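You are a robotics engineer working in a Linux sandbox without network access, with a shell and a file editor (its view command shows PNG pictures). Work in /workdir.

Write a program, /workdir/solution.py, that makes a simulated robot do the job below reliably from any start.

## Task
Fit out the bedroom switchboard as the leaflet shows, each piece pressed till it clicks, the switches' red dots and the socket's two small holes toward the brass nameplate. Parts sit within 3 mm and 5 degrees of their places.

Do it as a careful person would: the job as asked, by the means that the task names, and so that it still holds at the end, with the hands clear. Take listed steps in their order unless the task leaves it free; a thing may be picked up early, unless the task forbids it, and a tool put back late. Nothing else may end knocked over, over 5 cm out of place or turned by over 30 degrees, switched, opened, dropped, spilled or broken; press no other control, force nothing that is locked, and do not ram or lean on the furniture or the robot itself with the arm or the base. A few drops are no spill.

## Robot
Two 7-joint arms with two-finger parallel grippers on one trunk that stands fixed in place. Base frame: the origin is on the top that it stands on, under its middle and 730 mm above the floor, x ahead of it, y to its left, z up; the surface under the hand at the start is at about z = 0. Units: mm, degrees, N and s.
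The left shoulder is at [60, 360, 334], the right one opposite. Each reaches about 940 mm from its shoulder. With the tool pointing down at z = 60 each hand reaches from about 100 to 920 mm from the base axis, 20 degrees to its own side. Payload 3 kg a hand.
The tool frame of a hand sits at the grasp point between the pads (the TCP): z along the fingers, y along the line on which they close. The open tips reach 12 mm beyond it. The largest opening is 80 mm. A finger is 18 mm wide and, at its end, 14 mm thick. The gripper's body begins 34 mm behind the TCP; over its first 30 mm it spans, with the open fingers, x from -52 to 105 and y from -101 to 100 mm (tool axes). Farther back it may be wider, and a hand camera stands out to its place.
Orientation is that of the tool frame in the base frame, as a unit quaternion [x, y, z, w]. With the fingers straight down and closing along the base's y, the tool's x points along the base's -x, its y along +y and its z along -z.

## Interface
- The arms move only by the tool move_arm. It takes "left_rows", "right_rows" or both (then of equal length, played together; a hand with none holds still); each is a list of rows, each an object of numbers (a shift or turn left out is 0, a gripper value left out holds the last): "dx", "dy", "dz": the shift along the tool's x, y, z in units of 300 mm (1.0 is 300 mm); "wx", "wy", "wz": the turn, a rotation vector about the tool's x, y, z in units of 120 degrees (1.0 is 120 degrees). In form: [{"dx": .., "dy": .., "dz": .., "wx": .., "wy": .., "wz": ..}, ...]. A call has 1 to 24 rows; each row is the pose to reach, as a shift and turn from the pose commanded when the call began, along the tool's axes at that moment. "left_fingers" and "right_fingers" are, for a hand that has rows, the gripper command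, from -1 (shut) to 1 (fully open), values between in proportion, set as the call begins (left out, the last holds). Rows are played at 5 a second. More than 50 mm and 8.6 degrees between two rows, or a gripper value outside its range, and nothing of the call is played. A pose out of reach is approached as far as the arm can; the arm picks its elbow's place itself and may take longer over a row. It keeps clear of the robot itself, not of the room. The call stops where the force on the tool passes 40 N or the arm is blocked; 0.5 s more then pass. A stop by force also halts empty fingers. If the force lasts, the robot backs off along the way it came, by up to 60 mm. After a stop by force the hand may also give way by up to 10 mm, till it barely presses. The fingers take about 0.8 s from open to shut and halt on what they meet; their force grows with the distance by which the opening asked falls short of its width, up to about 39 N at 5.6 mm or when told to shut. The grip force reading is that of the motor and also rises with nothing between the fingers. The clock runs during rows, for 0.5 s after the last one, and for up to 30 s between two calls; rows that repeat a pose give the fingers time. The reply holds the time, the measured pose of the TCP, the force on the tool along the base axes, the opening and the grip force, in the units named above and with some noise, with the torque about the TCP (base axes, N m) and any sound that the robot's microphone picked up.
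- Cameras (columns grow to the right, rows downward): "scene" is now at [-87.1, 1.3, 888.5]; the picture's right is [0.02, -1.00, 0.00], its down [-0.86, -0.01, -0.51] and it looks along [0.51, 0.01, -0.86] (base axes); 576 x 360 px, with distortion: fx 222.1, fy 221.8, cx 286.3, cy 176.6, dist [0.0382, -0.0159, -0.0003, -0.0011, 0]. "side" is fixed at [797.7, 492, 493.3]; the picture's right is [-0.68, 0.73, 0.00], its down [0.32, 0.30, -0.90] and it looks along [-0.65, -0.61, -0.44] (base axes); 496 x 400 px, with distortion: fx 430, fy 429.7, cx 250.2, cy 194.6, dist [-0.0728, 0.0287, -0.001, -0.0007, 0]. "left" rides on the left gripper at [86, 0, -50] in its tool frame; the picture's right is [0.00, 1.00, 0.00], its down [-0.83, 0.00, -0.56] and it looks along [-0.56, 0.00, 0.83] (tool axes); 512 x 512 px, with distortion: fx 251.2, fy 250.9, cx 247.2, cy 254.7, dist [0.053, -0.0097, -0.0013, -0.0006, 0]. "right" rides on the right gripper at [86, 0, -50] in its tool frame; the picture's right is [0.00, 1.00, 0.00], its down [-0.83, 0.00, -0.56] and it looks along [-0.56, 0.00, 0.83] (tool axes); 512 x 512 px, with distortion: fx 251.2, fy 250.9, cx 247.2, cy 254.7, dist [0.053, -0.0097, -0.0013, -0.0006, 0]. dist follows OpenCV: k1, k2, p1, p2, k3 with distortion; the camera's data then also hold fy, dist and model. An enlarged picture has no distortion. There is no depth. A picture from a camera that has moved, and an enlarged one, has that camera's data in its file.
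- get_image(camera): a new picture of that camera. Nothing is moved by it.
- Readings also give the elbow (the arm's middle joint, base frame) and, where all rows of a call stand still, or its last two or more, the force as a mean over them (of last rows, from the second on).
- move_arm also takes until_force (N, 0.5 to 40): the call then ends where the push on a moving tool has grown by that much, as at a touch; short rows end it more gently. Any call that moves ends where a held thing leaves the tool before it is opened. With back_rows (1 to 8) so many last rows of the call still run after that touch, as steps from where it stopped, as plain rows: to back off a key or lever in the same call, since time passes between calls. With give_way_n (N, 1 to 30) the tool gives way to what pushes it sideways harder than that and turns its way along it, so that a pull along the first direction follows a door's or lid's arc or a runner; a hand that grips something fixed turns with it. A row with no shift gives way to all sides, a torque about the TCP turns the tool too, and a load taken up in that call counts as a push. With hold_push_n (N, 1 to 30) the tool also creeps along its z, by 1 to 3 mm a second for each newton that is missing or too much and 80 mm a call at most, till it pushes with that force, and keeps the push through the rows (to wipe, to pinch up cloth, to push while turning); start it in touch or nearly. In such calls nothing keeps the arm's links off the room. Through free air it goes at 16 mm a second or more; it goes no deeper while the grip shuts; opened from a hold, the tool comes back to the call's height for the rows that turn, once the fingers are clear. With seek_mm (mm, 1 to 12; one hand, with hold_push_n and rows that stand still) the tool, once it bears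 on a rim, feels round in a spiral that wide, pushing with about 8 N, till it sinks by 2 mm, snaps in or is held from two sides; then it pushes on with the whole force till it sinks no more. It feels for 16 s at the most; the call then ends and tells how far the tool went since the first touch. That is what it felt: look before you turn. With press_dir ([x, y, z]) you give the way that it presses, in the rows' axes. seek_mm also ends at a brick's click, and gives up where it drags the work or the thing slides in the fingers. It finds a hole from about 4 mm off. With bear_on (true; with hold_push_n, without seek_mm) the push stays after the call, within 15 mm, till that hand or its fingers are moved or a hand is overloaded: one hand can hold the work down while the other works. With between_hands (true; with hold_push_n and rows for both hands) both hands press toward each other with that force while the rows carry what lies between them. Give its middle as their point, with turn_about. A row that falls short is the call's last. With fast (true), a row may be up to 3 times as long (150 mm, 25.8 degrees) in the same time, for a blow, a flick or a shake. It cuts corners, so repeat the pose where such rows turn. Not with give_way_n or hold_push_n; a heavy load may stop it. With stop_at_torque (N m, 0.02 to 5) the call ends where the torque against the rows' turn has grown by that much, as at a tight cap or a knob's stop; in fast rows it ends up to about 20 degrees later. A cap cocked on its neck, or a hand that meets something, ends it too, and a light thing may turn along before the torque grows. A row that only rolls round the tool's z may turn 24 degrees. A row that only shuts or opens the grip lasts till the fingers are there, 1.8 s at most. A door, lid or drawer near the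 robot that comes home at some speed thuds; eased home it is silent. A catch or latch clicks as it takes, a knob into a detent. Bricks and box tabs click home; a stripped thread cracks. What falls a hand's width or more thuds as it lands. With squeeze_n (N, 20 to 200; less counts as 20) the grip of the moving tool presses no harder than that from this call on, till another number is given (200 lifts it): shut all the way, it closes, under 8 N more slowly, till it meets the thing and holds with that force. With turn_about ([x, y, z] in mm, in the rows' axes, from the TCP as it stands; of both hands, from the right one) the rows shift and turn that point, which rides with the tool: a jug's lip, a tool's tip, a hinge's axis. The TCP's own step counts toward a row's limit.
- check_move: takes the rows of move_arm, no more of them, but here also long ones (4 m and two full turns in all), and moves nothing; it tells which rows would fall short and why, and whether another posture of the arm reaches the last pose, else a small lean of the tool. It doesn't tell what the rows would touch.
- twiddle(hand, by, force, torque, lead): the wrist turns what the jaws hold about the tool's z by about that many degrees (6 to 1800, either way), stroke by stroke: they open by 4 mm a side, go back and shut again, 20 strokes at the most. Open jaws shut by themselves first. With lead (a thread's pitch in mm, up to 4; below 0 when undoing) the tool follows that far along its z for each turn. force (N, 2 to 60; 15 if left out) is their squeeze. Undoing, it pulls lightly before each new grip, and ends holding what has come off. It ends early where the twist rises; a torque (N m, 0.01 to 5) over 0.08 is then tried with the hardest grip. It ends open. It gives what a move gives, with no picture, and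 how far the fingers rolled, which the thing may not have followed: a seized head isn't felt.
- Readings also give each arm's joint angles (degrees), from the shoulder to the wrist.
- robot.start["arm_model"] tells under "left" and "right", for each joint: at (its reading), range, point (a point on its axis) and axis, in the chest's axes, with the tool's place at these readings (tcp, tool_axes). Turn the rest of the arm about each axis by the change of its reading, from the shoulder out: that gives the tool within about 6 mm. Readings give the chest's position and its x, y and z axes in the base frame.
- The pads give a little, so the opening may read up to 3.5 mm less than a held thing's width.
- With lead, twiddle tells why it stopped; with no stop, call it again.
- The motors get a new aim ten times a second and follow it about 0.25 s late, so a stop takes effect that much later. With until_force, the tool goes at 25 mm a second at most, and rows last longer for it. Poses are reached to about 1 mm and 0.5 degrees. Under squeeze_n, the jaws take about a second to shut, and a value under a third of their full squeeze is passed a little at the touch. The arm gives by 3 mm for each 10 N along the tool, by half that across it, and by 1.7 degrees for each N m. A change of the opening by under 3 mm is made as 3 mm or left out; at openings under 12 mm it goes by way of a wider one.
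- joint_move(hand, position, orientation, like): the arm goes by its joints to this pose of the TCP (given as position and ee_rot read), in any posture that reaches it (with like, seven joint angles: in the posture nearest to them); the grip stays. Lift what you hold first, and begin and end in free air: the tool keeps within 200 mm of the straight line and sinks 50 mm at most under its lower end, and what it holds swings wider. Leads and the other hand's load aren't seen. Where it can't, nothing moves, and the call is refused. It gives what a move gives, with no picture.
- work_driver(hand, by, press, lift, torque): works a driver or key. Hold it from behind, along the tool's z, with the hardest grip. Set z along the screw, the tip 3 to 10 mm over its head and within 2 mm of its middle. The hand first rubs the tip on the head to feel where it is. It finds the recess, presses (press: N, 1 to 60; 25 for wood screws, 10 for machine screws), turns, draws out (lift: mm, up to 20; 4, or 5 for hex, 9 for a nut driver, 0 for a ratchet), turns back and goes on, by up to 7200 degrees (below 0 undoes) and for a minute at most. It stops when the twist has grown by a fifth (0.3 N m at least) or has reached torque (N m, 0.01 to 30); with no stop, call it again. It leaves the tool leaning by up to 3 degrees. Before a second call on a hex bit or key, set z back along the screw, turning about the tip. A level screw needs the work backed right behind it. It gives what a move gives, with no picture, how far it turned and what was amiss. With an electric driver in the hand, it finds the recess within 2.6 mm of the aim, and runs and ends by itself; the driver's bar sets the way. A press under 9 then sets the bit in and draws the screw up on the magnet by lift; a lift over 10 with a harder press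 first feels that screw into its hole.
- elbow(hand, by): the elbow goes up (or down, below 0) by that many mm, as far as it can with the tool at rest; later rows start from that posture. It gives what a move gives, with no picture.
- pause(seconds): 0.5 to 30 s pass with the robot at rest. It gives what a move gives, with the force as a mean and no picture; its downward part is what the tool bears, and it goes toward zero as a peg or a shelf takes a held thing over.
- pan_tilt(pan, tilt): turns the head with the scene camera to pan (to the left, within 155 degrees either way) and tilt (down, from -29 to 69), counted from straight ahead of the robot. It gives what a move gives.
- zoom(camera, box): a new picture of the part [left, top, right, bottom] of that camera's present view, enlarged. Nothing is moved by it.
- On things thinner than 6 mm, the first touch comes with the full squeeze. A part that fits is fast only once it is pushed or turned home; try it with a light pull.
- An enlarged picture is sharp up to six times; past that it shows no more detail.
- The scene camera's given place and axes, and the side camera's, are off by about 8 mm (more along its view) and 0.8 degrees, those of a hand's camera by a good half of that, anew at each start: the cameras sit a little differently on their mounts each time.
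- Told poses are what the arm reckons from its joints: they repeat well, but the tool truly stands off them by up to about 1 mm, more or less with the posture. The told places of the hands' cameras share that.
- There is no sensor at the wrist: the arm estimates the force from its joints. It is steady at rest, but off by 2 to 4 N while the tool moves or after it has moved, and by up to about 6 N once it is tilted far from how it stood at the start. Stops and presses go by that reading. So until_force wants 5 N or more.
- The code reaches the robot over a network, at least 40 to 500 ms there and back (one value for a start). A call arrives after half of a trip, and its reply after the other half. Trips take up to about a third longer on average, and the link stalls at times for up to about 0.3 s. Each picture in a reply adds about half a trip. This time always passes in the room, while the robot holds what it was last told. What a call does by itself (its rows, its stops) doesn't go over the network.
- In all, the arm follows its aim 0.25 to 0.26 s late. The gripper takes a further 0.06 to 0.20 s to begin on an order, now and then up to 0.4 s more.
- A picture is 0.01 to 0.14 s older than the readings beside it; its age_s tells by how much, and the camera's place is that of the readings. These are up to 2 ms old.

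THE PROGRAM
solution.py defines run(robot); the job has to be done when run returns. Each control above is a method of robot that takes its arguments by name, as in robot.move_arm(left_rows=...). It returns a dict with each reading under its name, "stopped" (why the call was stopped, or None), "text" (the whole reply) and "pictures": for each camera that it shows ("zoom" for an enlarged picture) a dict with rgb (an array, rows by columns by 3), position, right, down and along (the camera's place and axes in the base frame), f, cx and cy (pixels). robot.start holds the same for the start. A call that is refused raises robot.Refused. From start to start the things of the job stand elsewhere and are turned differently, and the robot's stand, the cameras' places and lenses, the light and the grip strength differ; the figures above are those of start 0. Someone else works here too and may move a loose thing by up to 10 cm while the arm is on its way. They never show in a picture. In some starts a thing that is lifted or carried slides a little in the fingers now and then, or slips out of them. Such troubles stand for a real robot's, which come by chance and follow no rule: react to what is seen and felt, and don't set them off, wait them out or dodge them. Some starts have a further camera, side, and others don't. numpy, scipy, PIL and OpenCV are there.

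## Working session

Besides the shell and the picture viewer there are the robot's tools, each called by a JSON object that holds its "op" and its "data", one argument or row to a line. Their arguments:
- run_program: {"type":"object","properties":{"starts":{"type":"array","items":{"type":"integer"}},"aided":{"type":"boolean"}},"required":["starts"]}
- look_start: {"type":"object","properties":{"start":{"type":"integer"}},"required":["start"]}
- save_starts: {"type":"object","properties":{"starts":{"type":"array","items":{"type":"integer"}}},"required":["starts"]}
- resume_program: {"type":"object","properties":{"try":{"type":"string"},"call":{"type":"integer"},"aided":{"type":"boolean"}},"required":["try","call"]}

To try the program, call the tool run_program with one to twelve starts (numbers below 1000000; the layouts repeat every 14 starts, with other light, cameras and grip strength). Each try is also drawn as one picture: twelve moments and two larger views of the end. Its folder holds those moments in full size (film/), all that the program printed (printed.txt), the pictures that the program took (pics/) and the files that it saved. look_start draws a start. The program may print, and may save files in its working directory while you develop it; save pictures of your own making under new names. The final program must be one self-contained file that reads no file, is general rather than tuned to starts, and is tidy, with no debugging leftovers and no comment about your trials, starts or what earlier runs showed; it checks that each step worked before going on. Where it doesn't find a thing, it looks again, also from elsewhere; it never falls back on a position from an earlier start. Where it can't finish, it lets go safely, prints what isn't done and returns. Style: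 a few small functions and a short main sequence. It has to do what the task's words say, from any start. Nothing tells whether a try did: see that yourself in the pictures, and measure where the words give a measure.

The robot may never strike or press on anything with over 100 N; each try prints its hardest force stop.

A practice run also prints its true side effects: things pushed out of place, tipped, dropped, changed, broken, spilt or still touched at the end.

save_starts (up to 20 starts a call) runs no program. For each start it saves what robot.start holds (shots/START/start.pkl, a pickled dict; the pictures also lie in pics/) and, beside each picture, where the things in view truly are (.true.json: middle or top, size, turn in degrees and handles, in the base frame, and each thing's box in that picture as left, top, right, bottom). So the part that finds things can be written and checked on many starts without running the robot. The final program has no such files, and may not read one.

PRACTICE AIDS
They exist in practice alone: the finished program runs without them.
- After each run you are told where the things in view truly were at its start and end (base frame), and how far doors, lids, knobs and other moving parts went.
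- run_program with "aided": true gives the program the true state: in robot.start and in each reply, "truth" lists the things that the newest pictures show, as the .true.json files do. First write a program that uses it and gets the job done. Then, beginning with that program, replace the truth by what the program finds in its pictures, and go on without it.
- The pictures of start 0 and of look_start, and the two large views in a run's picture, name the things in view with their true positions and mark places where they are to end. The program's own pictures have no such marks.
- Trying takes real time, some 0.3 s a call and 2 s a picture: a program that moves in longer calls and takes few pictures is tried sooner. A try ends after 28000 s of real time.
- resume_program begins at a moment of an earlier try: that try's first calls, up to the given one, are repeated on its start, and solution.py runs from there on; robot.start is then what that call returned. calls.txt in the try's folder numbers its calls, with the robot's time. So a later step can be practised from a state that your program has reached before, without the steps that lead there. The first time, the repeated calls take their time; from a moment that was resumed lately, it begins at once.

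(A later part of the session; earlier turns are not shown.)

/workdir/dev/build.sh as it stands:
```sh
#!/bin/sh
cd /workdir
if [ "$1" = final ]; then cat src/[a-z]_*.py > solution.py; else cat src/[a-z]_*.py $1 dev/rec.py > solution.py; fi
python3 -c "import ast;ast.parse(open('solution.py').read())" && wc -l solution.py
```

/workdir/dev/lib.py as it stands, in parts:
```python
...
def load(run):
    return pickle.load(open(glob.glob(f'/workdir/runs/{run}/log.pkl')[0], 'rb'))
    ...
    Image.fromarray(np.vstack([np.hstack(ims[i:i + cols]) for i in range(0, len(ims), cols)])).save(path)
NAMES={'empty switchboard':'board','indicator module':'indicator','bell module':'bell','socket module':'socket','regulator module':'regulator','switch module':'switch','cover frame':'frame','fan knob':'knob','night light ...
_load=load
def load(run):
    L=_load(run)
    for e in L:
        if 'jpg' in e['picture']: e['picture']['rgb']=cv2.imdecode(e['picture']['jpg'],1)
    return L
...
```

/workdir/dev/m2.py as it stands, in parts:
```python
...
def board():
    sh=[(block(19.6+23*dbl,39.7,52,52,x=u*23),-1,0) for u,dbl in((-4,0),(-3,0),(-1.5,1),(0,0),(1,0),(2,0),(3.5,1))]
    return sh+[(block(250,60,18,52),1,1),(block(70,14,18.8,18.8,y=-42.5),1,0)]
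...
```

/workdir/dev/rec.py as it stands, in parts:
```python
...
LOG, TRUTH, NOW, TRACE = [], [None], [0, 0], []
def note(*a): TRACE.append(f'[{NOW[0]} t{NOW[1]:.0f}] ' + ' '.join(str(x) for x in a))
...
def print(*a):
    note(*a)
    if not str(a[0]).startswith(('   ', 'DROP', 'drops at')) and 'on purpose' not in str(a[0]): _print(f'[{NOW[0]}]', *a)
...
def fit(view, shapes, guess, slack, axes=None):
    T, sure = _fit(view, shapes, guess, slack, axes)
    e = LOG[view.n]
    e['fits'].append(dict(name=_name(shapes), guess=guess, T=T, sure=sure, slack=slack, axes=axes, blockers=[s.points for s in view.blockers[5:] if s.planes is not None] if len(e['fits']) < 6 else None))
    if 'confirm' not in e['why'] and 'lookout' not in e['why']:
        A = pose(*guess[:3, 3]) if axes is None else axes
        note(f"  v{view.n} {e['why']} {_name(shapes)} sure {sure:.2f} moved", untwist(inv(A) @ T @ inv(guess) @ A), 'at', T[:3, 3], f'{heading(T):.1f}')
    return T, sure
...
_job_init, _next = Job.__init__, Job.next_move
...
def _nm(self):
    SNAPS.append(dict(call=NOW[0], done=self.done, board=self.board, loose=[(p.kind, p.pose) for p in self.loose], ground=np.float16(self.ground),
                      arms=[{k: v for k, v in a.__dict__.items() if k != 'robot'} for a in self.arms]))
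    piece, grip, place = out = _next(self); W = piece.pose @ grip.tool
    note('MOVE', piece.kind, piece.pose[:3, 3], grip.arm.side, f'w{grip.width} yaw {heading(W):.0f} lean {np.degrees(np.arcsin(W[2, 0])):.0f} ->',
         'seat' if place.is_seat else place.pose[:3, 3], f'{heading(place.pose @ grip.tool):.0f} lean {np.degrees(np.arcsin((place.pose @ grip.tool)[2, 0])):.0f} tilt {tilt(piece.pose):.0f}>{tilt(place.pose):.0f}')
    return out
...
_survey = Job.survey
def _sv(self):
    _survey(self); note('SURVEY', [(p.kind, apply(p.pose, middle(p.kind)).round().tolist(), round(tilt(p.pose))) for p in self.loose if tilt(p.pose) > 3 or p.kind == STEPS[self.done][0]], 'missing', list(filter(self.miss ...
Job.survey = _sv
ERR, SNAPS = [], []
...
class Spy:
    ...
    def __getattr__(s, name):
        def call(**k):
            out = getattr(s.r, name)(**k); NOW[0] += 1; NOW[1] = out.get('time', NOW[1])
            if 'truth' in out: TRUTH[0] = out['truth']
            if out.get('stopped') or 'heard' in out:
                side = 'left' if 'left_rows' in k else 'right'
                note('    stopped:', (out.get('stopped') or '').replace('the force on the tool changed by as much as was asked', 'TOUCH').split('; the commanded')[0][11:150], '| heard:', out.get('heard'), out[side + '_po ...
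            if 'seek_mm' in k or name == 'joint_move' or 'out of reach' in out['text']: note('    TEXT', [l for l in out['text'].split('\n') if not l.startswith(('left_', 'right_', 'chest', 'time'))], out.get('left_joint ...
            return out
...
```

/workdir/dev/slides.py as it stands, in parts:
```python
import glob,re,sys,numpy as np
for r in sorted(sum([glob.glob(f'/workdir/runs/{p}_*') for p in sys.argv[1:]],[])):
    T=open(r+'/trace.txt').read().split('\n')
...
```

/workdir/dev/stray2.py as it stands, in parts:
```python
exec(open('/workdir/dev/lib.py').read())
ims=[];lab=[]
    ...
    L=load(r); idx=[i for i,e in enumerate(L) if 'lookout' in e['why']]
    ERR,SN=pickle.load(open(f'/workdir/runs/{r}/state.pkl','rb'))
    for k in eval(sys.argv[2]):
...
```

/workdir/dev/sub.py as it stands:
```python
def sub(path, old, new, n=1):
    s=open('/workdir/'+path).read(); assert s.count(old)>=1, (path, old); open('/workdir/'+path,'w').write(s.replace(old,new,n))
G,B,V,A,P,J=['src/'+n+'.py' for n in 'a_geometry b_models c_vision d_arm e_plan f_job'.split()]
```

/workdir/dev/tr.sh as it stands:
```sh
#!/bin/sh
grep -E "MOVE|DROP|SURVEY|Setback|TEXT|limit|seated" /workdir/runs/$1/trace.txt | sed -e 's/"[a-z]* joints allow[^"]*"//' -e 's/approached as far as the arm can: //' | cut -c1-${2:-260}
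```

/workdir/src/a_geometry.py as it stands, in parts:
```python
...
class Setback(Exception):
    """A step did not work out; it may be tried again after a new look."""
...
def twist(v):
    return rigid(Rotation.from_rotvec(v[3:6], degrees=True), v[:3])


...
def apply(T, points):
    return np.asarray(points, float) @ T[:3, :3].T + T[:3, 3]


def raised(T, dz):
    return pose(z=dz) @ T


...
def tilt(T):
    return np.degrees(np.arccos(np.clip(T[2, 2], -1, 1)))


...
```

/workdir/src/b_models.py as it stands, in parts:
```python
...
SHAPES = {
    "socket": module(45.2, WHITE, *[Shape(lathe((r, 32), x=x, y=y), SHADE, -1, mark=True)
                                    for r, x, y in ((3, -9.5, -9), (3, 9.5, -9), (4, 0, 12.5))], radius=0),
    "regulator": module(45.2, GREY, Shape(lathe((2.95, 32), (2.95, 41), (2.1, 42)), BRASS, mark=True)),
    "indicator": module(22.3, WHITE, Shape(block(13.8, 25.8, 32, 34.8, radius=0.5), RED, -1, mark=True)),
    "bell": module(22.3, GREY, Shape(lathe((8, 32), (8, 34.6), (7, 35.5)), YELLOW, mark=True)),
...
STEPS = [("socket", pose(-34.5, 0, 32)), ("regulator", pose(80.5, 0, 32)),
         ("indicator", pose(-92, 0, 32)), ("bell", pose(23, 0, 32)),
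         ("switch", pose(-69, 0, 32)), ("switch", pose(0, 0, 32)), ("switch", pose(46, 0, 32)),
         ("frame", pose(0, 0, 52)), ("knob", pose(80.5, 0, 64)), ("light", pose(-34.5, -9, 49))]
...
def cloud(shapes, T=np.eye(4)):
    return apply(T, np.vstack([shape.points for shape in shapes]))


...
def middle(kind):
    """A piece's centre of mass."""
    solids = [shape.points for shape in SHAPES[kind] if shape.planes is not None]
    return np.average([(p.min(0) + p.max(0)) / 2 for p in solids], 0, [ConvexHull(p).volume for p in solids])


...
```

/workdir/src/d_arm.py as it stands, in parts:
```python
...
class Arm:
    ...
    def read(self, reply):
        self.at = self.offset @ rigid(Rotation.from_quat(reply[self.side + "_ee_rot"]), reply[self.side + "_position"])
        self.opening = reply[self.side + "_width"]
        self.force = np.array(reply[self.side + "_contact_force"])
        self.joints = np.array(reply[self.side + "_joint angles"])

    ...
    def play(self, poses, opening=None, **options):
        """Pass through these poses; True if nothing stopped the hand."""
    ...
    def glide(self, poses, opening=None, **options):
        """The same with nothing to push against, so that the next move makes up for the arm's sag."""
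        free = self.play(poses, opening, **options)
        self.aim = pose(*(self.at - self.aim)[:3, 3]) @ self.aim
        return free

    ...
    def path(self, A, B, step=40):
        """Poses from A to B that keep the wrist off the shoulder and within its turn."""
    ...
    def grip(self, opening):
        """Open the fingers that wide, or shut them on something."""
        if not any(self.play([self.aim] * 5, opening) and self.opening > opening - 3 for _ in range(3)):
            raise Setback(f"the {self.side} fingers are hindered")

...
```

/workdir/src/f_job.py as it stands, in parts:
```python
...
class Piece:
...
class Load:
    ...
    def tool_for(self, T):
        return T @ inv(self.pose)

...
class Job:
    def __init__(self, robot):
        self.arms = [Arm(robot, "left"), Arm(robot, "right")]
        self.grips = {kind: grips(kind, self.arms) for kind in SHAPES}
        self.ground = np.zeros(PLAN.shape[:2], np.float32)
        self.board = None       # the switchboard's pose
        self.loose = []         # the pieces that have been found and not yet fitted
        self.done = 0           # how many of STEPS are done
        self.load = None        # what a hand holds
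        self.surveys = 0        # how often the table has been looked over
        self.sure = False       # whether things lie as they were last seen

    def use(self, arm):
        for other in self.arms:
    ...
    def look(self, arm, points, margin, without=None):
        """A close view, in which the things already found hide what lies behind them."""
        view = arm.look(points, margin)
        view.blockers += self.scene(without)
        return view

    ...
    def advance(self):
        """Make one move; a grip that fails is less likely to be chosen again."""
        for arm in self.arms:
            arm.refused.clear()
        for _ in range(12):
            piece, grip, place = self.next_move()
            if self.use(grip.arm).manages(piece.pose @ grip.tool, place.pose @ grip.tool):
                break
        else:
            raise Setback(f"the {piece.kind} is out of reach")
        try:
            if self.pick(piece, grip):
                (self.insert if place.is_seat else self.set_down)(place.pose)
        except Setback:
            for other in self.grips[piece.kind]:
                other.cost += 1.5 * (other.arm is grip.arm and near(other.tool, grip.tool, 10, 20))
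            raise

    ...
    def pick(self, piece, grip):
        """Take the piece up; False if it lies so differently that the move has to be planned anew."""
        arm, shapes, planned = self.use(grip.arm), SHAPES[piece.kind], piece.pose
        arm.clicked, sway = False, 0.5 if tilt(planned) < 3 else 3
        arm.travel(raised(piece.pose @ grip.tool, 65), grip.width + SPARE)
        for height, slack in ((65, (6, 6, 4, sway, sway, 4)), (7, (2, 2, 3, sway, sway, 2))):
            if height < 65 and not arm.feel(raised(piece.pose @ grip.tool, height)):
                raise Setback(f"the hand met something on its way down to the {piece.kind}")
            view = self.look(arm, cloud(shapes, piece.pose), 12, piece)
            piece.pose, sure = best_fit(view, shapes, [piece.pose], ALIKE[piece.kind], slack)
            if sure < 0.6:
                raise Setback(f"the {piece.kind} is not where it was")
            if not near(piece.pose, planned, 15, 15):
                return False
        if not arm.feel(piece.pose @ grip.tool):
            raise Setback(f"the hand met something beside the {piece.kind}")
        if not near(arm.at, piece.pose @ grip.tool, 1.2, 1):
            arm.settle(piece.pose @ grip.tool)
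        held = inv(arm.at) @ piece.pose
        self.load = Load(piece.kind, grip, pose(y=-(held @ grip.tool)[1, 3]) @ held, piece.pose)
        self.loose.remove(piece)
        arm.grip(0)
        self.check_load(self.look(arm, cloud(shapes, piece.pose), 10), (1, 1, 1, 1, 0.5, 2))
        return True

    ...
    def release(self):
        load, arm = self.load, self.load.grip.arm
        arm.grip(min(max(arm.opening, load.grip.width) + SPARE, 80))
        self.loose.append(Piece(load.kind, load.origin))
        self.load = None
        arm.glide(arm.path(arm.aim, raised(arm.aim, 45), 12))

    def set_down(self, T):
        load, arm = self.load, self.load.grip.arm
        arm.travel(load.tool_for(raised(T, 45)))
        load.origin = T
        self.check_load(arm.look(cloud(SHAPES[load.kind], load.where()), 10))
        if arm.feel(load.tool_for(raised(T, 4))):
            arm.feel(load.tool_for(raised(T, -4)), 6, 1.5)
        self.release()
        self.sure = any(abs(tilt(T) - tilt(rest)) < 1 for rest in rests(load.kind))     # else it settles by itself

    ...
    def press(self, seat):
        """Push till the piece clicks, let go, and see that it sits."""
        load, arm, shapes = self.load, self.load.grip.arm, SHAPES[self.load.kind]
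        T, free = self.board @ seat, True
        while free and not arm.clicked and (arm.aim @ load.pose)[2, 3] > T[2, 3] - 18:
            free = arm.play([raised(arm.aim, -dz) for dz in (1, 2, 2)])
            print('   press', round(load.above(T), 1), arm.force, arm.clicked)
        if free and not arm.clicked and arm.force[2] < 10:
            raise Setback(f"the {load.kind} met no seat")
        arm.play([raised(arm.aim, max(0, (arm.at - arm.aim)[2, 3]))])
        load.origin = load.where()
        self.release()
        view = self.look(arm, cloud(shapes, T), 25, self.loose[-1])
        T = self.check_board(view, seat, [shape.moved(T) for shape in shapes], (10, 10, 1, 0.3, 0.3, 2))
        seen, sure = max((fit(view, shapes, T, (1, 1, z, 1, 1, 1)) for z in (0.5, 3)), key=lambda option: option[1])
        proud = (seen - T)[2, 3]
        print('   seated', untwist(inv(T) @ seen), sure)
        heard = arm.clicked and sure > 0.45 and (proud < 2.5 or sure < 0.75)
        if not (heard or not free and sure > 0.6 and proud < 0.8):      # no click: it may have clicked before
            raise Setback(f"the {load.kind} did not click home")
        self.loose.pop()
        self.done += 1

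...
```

```bash
cd /workdir && for r in runs/017_start*; do echo "$(basename $r): $(grep -i setback $r/printed.txt | cut -c1-70 | tr '\n' ' ' | sed 's/Setback: //g' | cut -c1-330)"; done; cat > dev/moved.py <<'E'
exec(open('/workdir/dev/lib.py').read())
import os
for r in sorted(sum([glob.glob(f'/workdir/runs/{p}_*') for p in sys.argv[1:]],[])):
    L=_load(os.path.basename(r)); ERR,SN=pickle.load(open(r+'/state.pkl','rb')); last={}
    for i,e in enumerate(L):
        for t in e['truth'] or []:
            if t['name'] in('switch module',): continue
            p=last.get(t['name'])
            if p is not None and norm(np.subtract(t['centre'],p[0]))>12 and abs(t['centre'][2]-p[0][2])<10 and t['tilt']<5:
                close=min([norm(x['at'][:3,3]-p[0]) for x in ERR if p[1]<=x['call']<=e['call']]+[999])
                if close>45: print(os.path.basename(r),t['name'],p,'->',t['centre'],e['call'],round(close))
            last[t['name']]=(t['centre'],e['call'])
E
python3 dev/moved.py 017 018
```

```text
017_start15: [294] the frame did not click home. [321] no frame was found. [347] no frame was found. [373] no frame was found. [399] no frame was found. 
017_start16: [274] the frame is not where it was. [317] the frame did not click home. [348] no frame was found. [363] the switchboard was not found. [393] no frame was found. 
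017_start17: [55] the right hand did not get where it was sent. [90] no socket was found. [122] no socket was found. [156] no socket was found. [188] no socket was found. 
017_start18: [306] the right hand did not get where it was sent. 
017_start19: 
017_start20: [253] the frame is not where it was. 
017_start21: [343] the switchboard is not where it was. [366] no light was found. [389] no light was found. [413] no light was found. [436] no light was found. 
017_start22: [303] the right hand did not get where it was sent. 
017_start23: 
017_start24: [60] the right hand did not get where it was sent. [361] the right hand did not get where it was sent. 
017_start25: [316] the switchboard is not where it was. [343] no knob was found. [371] no knob was found. [398] no knob was found. [425] no knob was found. 
017_start26: 
017_start17 indicator module ([374.0, 255.0, 26.0], 54) -> [398.0, 251.0, 26.0] 61 156
018_start30 regulator module ([290.0, 252.0, 29.0], 83) -> [301.0, 198.0, 29.0] 93 111
018_start32 indicator module ([381.0, 284.0, 26.0], 220) -> [329.0, 305.0, 26.0] 222 80
018_start32 indicator module ([329.0, 305.0, 26.0], 222) -> [299.0, 317.0, 26.0] 225 407
018_start37 bell module ([210.0, 205.0, 26.0], 54) -> [176.0, 221.0, 26.0] 63 129
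018_start38 socket module ([228.0, 169.0, 30.0], 131) -> [346.0, 59.0, 35.0] 134 147
```

```bash
cd /workdir && grep -B14 -m1 "Setback" runs/017_start25/trace.txt | cut -c1-200; echo; grep -B12 -m1 "Setback" runs/017_start21/trace.txt | cut -c1-200; echo; for s in 18 22 24; do grep -B4 "Setback" runs/017_start$s/trace.txt | cut -c1-420; echo; done
```

```text
[299 t568]   v81 pick/look knob sure 0.95 moved [ 0.1 -0.  -0.1 -0.   0.  -0.1] at [ 254.8 -434.6    7.3] 0.2
[302 t572]   v82 pick/look knob sure 0.87 moved [0.1 0.5 0.  0.  0.  0.2] at [ 254.5 -434.5    7.4] 0.0
[305 t582]   v83 line_up/look knob sure 0.97 moved [-0.1  0.1 -0.1 -0.   0.  -0. ] at [ 204.9 -149.2   90.8] 177.4
[305 t582]   v83 line_up/look board8 sure 0.94 moved [ 0.6 -0.9 -0.3 -0.  -0.   0.6] at [205.6 -68.2   0.2] -91.6
[308 t585]   v84 line_up/look knob sure 0.94 moved [ 0.1 -0.   0.3 -0.   0.1 -0. ] at [ 204.5 -148.3   77.8] 178.4
[308 t585]   v84 line_up/look board8 sure 0.93 moved [-0.4 -0.  -0.3 -0.  -0.1 -0. ] at [206.  -68.1  -0.1] -91.7
[309 t586]    entry [-0.3 -0.  12.  -0.   0.3 -0. ]
[310 t588]     stopped: row 5 (right hand): TOUCH | heard: None [203.2, -143.5, 88.9] [-2.6, -0.3, -1.2] 28.5
[310 t588]    in [-0.3 -0.5  7.5 -0.   0.3 -0. ]
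[311 t606]     TEXT ["right joints allow a turn about the tool's z of: [200.0, -180.0]", 'the right tool went since the first touch: [-3.2, -0.9, 0.0]'] [-35.6, -24.5, -23.6, 153.4, -12.4, 50.0, -19.3
[311 t606]    sought [ 2.9  0.6  0.2 -0.   0.3 -0.7] [-2.2 -5.2  8.7]
[312 t607]     stopped:  | heard: snap [199.6, -144.2, 80.4] [-1.6, -6.9, 14.4] 28.3
[312 t607]    press -0.9 [-1.6 -6.9 14.4] True
[316 t612]   v85 press/look board8 sure 0.36 moved [-1.5  0.3  0.2  0.   0.  -0.2] at [207.7 -68.5   0.1] -91.8
[316 t612] Setback: the switchboard is not where it was.

[329 t593]   v92 pick/look light sure 0.88 moved [ 0.   0.4 -0.2  0.2 -0.1  0.2] at [ 386.1 -436.4   11.1] 84.3
[332 t600]   v93 line_up/look light sure 0.93 moved [ 0.3 -0.2  0.4  0.  -0.3 -0. ] at [193.  -55.5  92.8] -80.9
[332 t600]   v93 line_up/look board9 sure 0.90 moved [-0.2  0.2 -0.8 -0.  -0.1 -0.1] at [209.8 -86.7   0.2] -81.4
[335 t603]   v94 line_up/look light sure 0.91 moved [-0.5  0.  -0.   0.  -0.1  0. ] at [195.8 -53.7  68.1] -80.9
[335 t603]   v94 line_up/look board9 sure 0.91 moved [-0.2  0.  -0.1  0.  -0.1 -0. ] at [209.8 -86.6   0.2] -81.5
[337 t606]    entry [ 0.1  0.  17.1 -0.2 -0.1  0. ]
[338 t607]     stopped: row 5 (right hand): TOUCH | heard: None [195.9, -53.3, 98.2] [-0.6, -0.3, -1.5] 35.4
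[338 t607]    in [-0.5  0.3 13.5 -0.2 -0.1  0. ]
[339 t613]     stopped: row 2 (right hand): the force on the tool passed its limit at 43 N (the readings are from after the stop) | heard: snap [192.8, -61.7, 83.6] [0.8, 1.4, -3.0] 35.4
[339 t613]     TEXT ["right joints allow a turn about the tool's z of: [110.0, -260.0]", 'the right tool went since the first touch: [-3.4, -8.8, -10.0]', 'heard: snap', 'stops so far: 1, the hardest 
[339 t613]    sought [ 7.7 -4.4 -1.1 -0.8 -0.5  0.7] [ 0.8  1.4 -3. ]
[343 t617]   v95 press/look board9 sure 0.30 moved [ 2.   0.6 -0.3 -0.  -0.1  1.7] at [211.6 -88.2  -0. ] -79.8
[343 t617] Setback: the switchboard is not where it was.

[303 t614]   v85 press/look frame sure 0.88 moved [ 0.1  0.  -0.7 -0.1 -0.1  0. ] at [202.  -70.9  51.6] 88.1
[303 t614]    seated [ 0.1 -0.1 -0.7 -0.1  0.1  0. ] 0.8768115942028986
[303 t614] MOVE knob [ 255.7 -433.5    7.6] right w29.7 yaw -60 lean 30 -> seat 118
[306 t624]     TEXT ["right hand out of reach, approached as far as the arm can: row 11 (row 11: the arm would meet the robot's body; short by 21.0 mm and 0.0 degrees)", "right joints allow a turn about the tool's z of: [70.0, 0.0]"] [-48.8, -23.2, -10.5, 154.0, -5.5, 49.0, -24.8] [-149.9, 57.8, 96.6, 169.1, -45.6, 69.9, 64.0]
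[306 t624] Setback: the right hand did not get where it was sent.

[300 t610]   v83 press/look frame sure 0.85 moved [-0.2  0.1 -0.6 -0.2 -0.4 -0.3] at [212.7 -74.8  51.5] -90.1
[300 t610]    seated [-0.1 -0.2 -0.6  0.4 -0.2 -0.3] 0.8488372093023255
[300 t610] MOVE knob [ 247.7 -409.8    7.7] right w29.7 yaw -0 lean 30 -> seat 120
[303 t621]     TEXT ["right hand out of reach, approached as far as the arm can: row 14 (row 14: the arm would meet the robot's body; short by 18.0 mm and 0.0 degrees)", "right joints allow a turn about the tool's z of: [110.0, 0.0]", 'stops so far: 1, the hardest at 40 N'] [-38.3, -24.5, -20.9, 153.9, -11.2, 49.5, -20.1] [-126.5, 54.4, 100.8, 167.3, -52.2, 82.1, 32.0]
[303 t621] Setback: the right hand did not get where it was sent.

[26 t76]   v9 survey/calibrate board0 sure 1.00 moved [-0.2  0.2  0.1  0.  -0.1 -0. ] at [216.2 -17.7   0.1] -91.3
[28 t79]   v10 survey/calibrate board0 sure 1.00 moved [ 0.4 -0.   0.3 -0.   0.1  0. ] at [216.7 -17.3   0.3] -91.6
[57 t178] MOVE socket [275.7 322.4   8.6] right w45 yaw -173 lean 0 -> seat 179
[60 t194]     TEXT ['right hand out of reach, approached as far as the arm can: row 9 (row 9: the arm would meet the other arm; short by 11.0 mm and 2.0 degrees)', "right joints allow a turn about the tool's z of: [0.0, -120.0]"] [-45.3, -23.2, -13.9, 153.9, -7.3, 48.8, -23.3] [33.5, 55.7, 52.3, 85.6, -47.6, 62.7, -88.8]
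[60 t194] Setback: the right hand did not get where it was sent.
--
[358 t741]   v111 press/look knob sure 0.97 moved [-0.1  0.5 -0.6  0.   0.1 -0. ] at [214.  -97.9  63.8] -91.5
[358 t741]    seated [-0.5 -0.1 -0.6 -0.1  0.  -0. ] 0.9662921348314607
[358 t741] MOVE light [ 403.9 -362.7   10.5] right w36.2 yaw 171 lean 0 -> seat -2
[361 t755]     TEXT ["right hand out of reach, approached as far as the arm can: row 17 (row 17: the arm would meet the robot's body; short by 13.0 mm and 7.0 degrees)", "right joints allow a turn about the tool's z of: [190.0, -150.0]"] [-160.7, 71.5, 110.4, 147.7, -63.2, 84.9, 19.0] [-139.7, 82.7, 104.1, 162.3, -74.5, 87.4, -57.9]
[361 t755] Setback: the right hand did not get where it was sent.
```

```bash
cd /workdir && cat > dev/drop.py <<'E'

# ---- forced drops (development only)
DROPS = {}
_pick0 = Job.pick
def _pick(self, piece, grip):
    if 'rng' not in DROPS:
        DROPS['rng'] = rng = np.random.default_rng(int(abs(self.board[0, 3] * 1000 + self.board[1, 3] * 77)))
        DROPS['steps'] = {int(rng.choice(7)), int(rng.choice([7, 8, 9]))}
        print('drops at', DROPS['steps'])
    rng, origin = DROPS['rng'], piece.pose
    if not _pick0(self, piece, grip): return False
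    if self.done in DROPS['steps']:
        DROPS['steps'].remove(self.done); arm = grip.arm
        way = arm.way(arm.aim, self.load.tool_for(raised(DROPS['place'], 45)))
        k = 3 if rng.random() < 0.8 else int(rng.integers(3, max(4, len(way) - 2)))
        sway = 2 if piece.kind == 'frame' else 6
        tw = twist(np.r_[0, 0, 0, rng.uniform(-sway, sway, 2), 0])
        arm.play(way[:k] + [way[k - 1] @ tw])
        print('DROP', piece.kind, arm.at[:3, 3], f'row {k} of {len(way)}')
        more = [T @ tw for T in way[k:k + 3]]
        arm.play(more + more[-1:] * 3, grip.width + 14); arm.play([arm.aim] * 6, 0)
        raise Setback('dropped on purpose')
    return True
Job.pick = _pick
_next0 = Job.next_move
def _next1(self):
    out = _next0(self); DROPS['place'] = out[2].pose; return out
Job.next_move = _next1
E
cat > /tmp/e4.py <<'E'
exec(open('/workdir/dev/sub.py').read())
sub('dev/rec.py', '''def _sv(self):
    _survey(self); note('SURVEY', [(p.kind, apply(p.pose, middle(p.kind)).round().tolist(), round(tilt(p.pose))) for p in self.loose if tilt(p.pose) > 3 or p.kind == STEPS[self.done][0]], 'missing', list(filter(self.missing, SHAPES)))
''', '''KNOWN = {}
NAMES = {'indicator module':'indicator','bell module':'bell','socket module':'socket','regulator module':'regulator','switch module':'switch','cover frame':'frame','fan knob':'knob','night light':'light'}
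def _sv(self):
    t0, n0 = _time.process_time(), len(LOG); _survey(self)
    true = {(NAMES[t['name']], tuple(t['centre']), t['tilt']) for e in LOG[n0:] for t in e['truth'] or [] if t['name'] in NAMES}
    out = []
    for p in self.loose:
        c = cloud(SHAPES[p.kind]); c = apply(p.pose, (c.min(0) + c.max(0)) / 2)
        t = min((t for t in true if t[0] == p.kind), key=lambda t: norm(c - t[1]), default=(None, (0, 0, 0), 0)); true.discard(t)
        if tilt(p.pose) > 3 or p.kind == STEPS[self.done][0] or norm(c - t[1]) > 5 or t[2] > 3:
            out.append(f'{p.kind} {c.round().astype(int)} t{tilt(p.pose):.0f} (true t{t[2]:.0f} off {norm(c - t[1]):.0f})')
    miss = list(filter(self.missing, SHAPES))
    note('SURVEY', f'{_time.process_time() - t0:.0f}s v{n0}-{len(LOG) - 1}', '; '.join(out), *(['MISSING', miss, [t for t in true if t[0] in miss and (t[1][2] < 45 or t[2] > 3 or t[0] != 'switch')]] if miss else []))
''')
sub('dev/rec.py', '''if 'confirm' not in e['why'] and 'lookout' not in e['why']:''', '''if not any(w in e['why'] for w in ('confirm', 'lookout', 'identify')):''')
sub('dev/rec.py', '''            if 'seek_mm' in k or''', '''            if name == 'check_move' and 'fall short' in out['text']: note('    CHECK', out['text'][:170])
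            if 'seek_mm' in k or''')
sub('dev/rec.py', '''    piece, grip, place = out = _next(self); W''', '''    t0 = _time.process_time(); piece, grip, place = out = _next(self); W''')
sub('dev/rec.py', '''tilt {tilt(piece.pose):.0f}>{tilt(place.pose):.0f}')''', '''tilt {tilt(piece.pose):.0f}>{tilt(place.pose):.0f} {_time.process_time() - t0:.0f}s', self.arms[0].joints.astype(int)[[2, 4]], self.arms[1].joints.astype(int)[[2, 4]])''')
sub('dev/tr.sh', 'MOVE|', 'MOVE|CHECK|')
sub(J, '''        self.loose.append(Piece(load.kind, load.origin))
        self.load = None
        arm.glide(arm.path(arm.aim, raised(arm.aim, 45), 12))
''', '''        self.load = None
        self.loose.append(Piece(load.kind, load.origin))
        arm.glide(arm.path(arm.aim, raised(arm.aim, 45), 12))
        return self.loose[-1]
''')
sub(J, '''        self.release()
        view = self.look(arm, cloud(shapes, T), 25, self.loose[-1])''', '''        piece = self.release()
        view = self.look(arm, cloud(shapes, T), 25, piece)''')
sub(J, "self.loose.pop()", "self.loose.remove(piece)")
E
python3 /tmp/e4.py && dev/build.sh dev/drop.py
```

```text
1332 solution.py
```

{"op": "run_program", "data": {
  "starts": [40,41,42,43],
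  "aided": true
}}

```text
start 40: the program ran to its end; ended at 1634 s after 674 calls; force stops 1, the hardest at 40 N; side effects: none; picture: runs/020_start40/film.png
truly, at the start (base frame, mm): empty switchboard middle [220.0, 17.0, 26.0], turned -95.0 degrees; indicator module middle [379.0, 335.0, 26.0], turned -92.0 degrees; bell module middle [208.0, 300.0, 26.0], turned -92.0 degrees; socket module middle [294.0, 348.0, 24.0], turned -92.0 degrees; regulator module middle [292.0, 248.0, 29.0], turned -92.0 degrees; switch module middle [210.0, 370.0, 27.0], turned -92.0 degrees; switch module middle [206.0, 230.0, 27.0], turned 88.0 degrees; switch module middle [377.0, 255.0, 27.0], turned -92.0 degrees; cover frame middle [304.0, -230.0, 21.0], turned -6.0 degrees; fan knob middle [234.0, -318.0, 17.0], turned -96.0 degrees; night light middle [379.0, -333.0, 45.0], turned -96.0 degrees; switchboard leaflet middle [589.0, 28.0, 133.0], turned -91.0 degrees; cover board middle [299.0, -274.0, 13.0], turned -96.0 degrees; module board middle [293.0, 298.0, 4.0], turned -92.0 degrees
truly, at the end (base frame, mm): empty switchboard middle [219.0, 20.0, 26.0], turned -95.0 degrees; indicator module middle [227.0, 112.0, 50.0], turned -95.0 degrees; bell module middle [217.0, -3.0, 50.0], turned -95.0 degrees; socket module middle [222.0, 54.0, 48.0], turned -95.0 degrees; regulator module middle [212.0, -60.0, 53.0], turned -95.0 degrees; switch module middle [216.0, -26.0, 51.0], turned -95.0 degrees; switch module middle [219.0, 20.0, 51.0], turned -95.0 degrees; switch module middle [225.0, 89.0, 51.0], turned -95.0 degrees; cover frame middle [219.0, 20.0, 57.0], turned -95.0 degrees; fan knob middle [212.0, -60.0, 73.0], turned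 167.0 degrees; night light middle [317.0, -49.0, 13.0], turned -5.0 degrees
[309] Setback: no hand can get at the switch.
[532] Setback: no hand can get at the light.
[591] Setback: no hand can get at the light.
[611] Setback: no hand can get at the light.
[635] Setback: no hand can get at the light.
[655] Setback: no hand can get at the light.
[673] Setback: no hand can get at the light.
[674] Not fitted: light.
[674] views 233 sim 1634s real 3284s cpu 433s

start 41: the program ran to its end; ended at 1840 s after 784 calls; force stops 0; side effects: sb night on the floor; picture: runs/020_start41/film.png
truly, at the start (base frame, mm): empty switchboard middle [216.0, 21.0, 26.0], turned -101.0 degrees; indicator module middle [373.0, 368.0, 26.0], turned -86.0 degrees; bell module middle [206.0, 316.0, 26.0], turned -86.0 degrees; socket module middle [287.0, 372.0, 24.0], turned -86.0 degrees; regulator module middle [294.0, 272.0, 29.0], turned -86.0 degrees; switch module middle [201.0, 386.0, 27.0], turned -86.0 degrees; switch module middle [211.0, 246.0, 27.0], turned 94.0 degrees; switch module middle [378.0, 288.0, 27.0], turned -86.0 degrees; cover frame middle [313.0, -223.0, 21.0], turned 1.0 degrees; fan knob middle [254.0, -318.0, 17.0], turned -89.0 degrees; night light middle [399.0, -317.0, 45.0], turned -89.0 degrees; switchboard leaflet middle [570.0, 6.0, 133.0], turned -90.0 degrees; cover board middle [313.0, -268.0, 13.0], turned -89.0 degrees; module board middle [291.0, 322.0, 4.0], turned -86.0 degrees
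truly, at the end (base frame, mm): empty switchboard middle [215.0, 20.0, 26.0], turned -101.0 degrees; indicator module middle [233.0, 111.0, 50.0], turned -101.0 degrees; bell module middle [211.0, -2.0, 50.0], turned 79.0 degrees; socket module middle [222.0, 54.0, 48.0], turned -101.0 degrees; regulator module middle [200.0, -59.0, 53.0], turned -101.0 degrees; switch module middle [216.0, 20.0, 51.0], turned -101.0 degrees; switch module middle [207.0, -25.0, 51.0], turned -101.0 degrees; switch module middle [229.0, 88.0, 51.0], turned -101.0 degrees; cover frame middle [215.0, 20.0, 57.0], turned -101.0 degrees; fan knob middle [200.0, -59.0, 73.0], turned 168.0 degrees; night light middle [594.0, -689.0, -717.0], turned -37.0 degrees; module board middle [291.0, 322.0, 4.0], turned -86.0 degrees
[531] Setback: no light was found.
[582] Setback: no light was found.
[633] Setback: no light was found.
[684] Setback: no light was found.
[736] Setback: no light was found.
[783] Setback: no light was found.
[784] Not fitted: light.
[784] views 314 sim 1840s real 3732s cpu 558s

start 42: the program ran to its end; ended at 915 s after 399 calls; force stops 0; side effects: none; picture: runs/020_start42/film.png
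truly, at the start (base frame, mm): empty switchboard middle [210.0, -84.0, 26.0], turned -91.0 degrees; indicator module middle [380.0, 245.0, 26.0], turned -90.0 degrees; bell module middle [210.0, 205.0, 26.0], turned -90.0 degrees; socket module middle [295.0, 255.0, 24.0], turned -90.0 degrees; regulator module middle [295.0, 155.0, 29.0], turned -90.0 degrees; switch module middle [210.0, 275.0, 27.0], turned -90.0 degrees; switch module middle [210.0, 135.0, 27.0], turned 90.0 degrees; switch module middle [380.0, 165.0, 27.0], turned -90.0 degrees; cover frame middle [306.0, -314.0, 21.0], turned 4.0 degrees; fan knob middle [253.0, -414.0, 17.0], turned -86.0 degrees; night light middle [398.0, -403.0, 45.0], turned -86.0 degrees; switchboard leaflet middle [557.0, -19.0, 133.0], turned -89.0 degrees; cover board middle [309.0, -359.0, 13.0], turned -86.0 degrees; module board middle [295.0, 205.0, 4.0], turned -90.0 degrees
truly, at the end (base frame, mm): empty switchboard middle [211.0, -85.0, 26.0], turned -91.0 degrees; indicator module middle [212.0, 7.0, 50.0], turned -90.0 degrees; bell module middle [211.0, -108.0, 50.0], turned 89.0 degrees; socket module middle [211.0, -51.0, 48.0], turned -90.0 degrees; regulator module middle [210.0, -166.0, 53.0], turned -91.0 degrees; switch module middle [200.0, 366.0, 11.0], turned 37.0 degrees; switch module middle [211.0, -85.0, 51.0], turned -90.0 degrees; switch module middle [212.0, -16.0, 51.0], turned -91.0 degrees; cover frame middle [306.0, -314.0, 21.0], turned 4.0 degrees; fan knob middle [253.0, -414.0, 17.0], turned -86.0 degrees; night light middle [398.0, -403.0, 45.0], turned -86.0 degrees; cover board middle [309.0, -359.0, 13.0], turned -86.0 degrees
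[289] Setback: no hand can get at the switch.
[313] Setback: no hand can get at the switch.
[333] Setback: no hand can get at the switch.
[356] Setback: no hand can get at the switch.
[378] Setback: no hand can get at the switch.
[398] Setback: no hand can get at the switch.
[399] Not fitted: switch, frame, knob, light.
[399] views 153 sim 915s real 1884s cpu 159s

start 43: the program ran to its end; ended at 1492 s after 640 calls; force stops 1, the hardest at 45 N; side effects: none; picture: runs/020_start43/film.png
truly, at the start (base frame, mm): empty switchboard middle [209.0, 20.0, 26.0], turned -103.0 degrees; indicator module middle [373.0, 359.0, 26.0], turned -85.0 degrees; bell module middle [207.0, 304.0, 26.0], turned -85.0 degrees; socket module middle [287.0, 362.0, 24.0], turned -85.0 degrees; regulator module middle [296.0, 262.0, 29.0], turned -85.0 degrees; switch module middle [201.0, 374.0, 27.0], turned -85.0 degrees; switch module middle [213.0, 235.0, 27.0], turned 95.0 degrees; switch module middle [380.0, 280.0, 27.0], turned -85.0 degrees; cover frame middle [317.0, -238.0, 21.0], turned 11.0 degrees; fan knob middle [277.0, -343.0, 17.0], turned -79.0 degrees; night light middle [419.0, -315.0, 45.0], turned -79.0 degrees; switchboard leaflet middle [596.0, 38.0, 133.0], turned -91.0 degrees; module board middle [292.0, 312.0, 4.0], turned -85.0 degrees
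truly, at the end (base frame, mm): empty switchboard middle [210.0, 22.0, 26.0], turned -104.0 degrees; indicator module middle [232.0, 112.0, 50.0], turned 76.0 degrees; bell module middle [205.0, 0.0, 50.0], turned -104.0 degrees; socket module middle [218.0, 56.0, 48.0], turned -104.0 degrees; regulator module middle [191.0, -56.0, 53.0], turned -104.0 degrees; switch module middle [211.0, 22.0, 51.0], turned -104.0 degrees; switch module middle [227.0, 89.0, 51.0], turned -104.0 degrees; switch module middle [200.0, -23.0, 51.0], turned -104.0 degrees; cover frame middle [318.0, -239.0, 21.0], turned 11.0 degrees; fan knob middle [277.0, -343.0, 17.0], turned -79.0 degrees; night light middle [419.0, -315.0, 45.0], turned -79.0 degrees
[316] Setback: no hand can get at the switch.
[343] Setback: the switch is not where it was.
[426] Setback: the left hand did not get where it was sent.
[468] Setback: the frame did not click home.
[504] Setback: the frame is not where it was.
[525] Setback: the frame is not where it was.
[553] Setback: the frame does not sit in the fingers as it should.
[586] Setback: the frame is not where it was.
[639] Setback: the frame did not click home.
[640] Not fitted: frame, knob, light.
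[640] views 223 sim 1492s real 3039s cpu 304s
```

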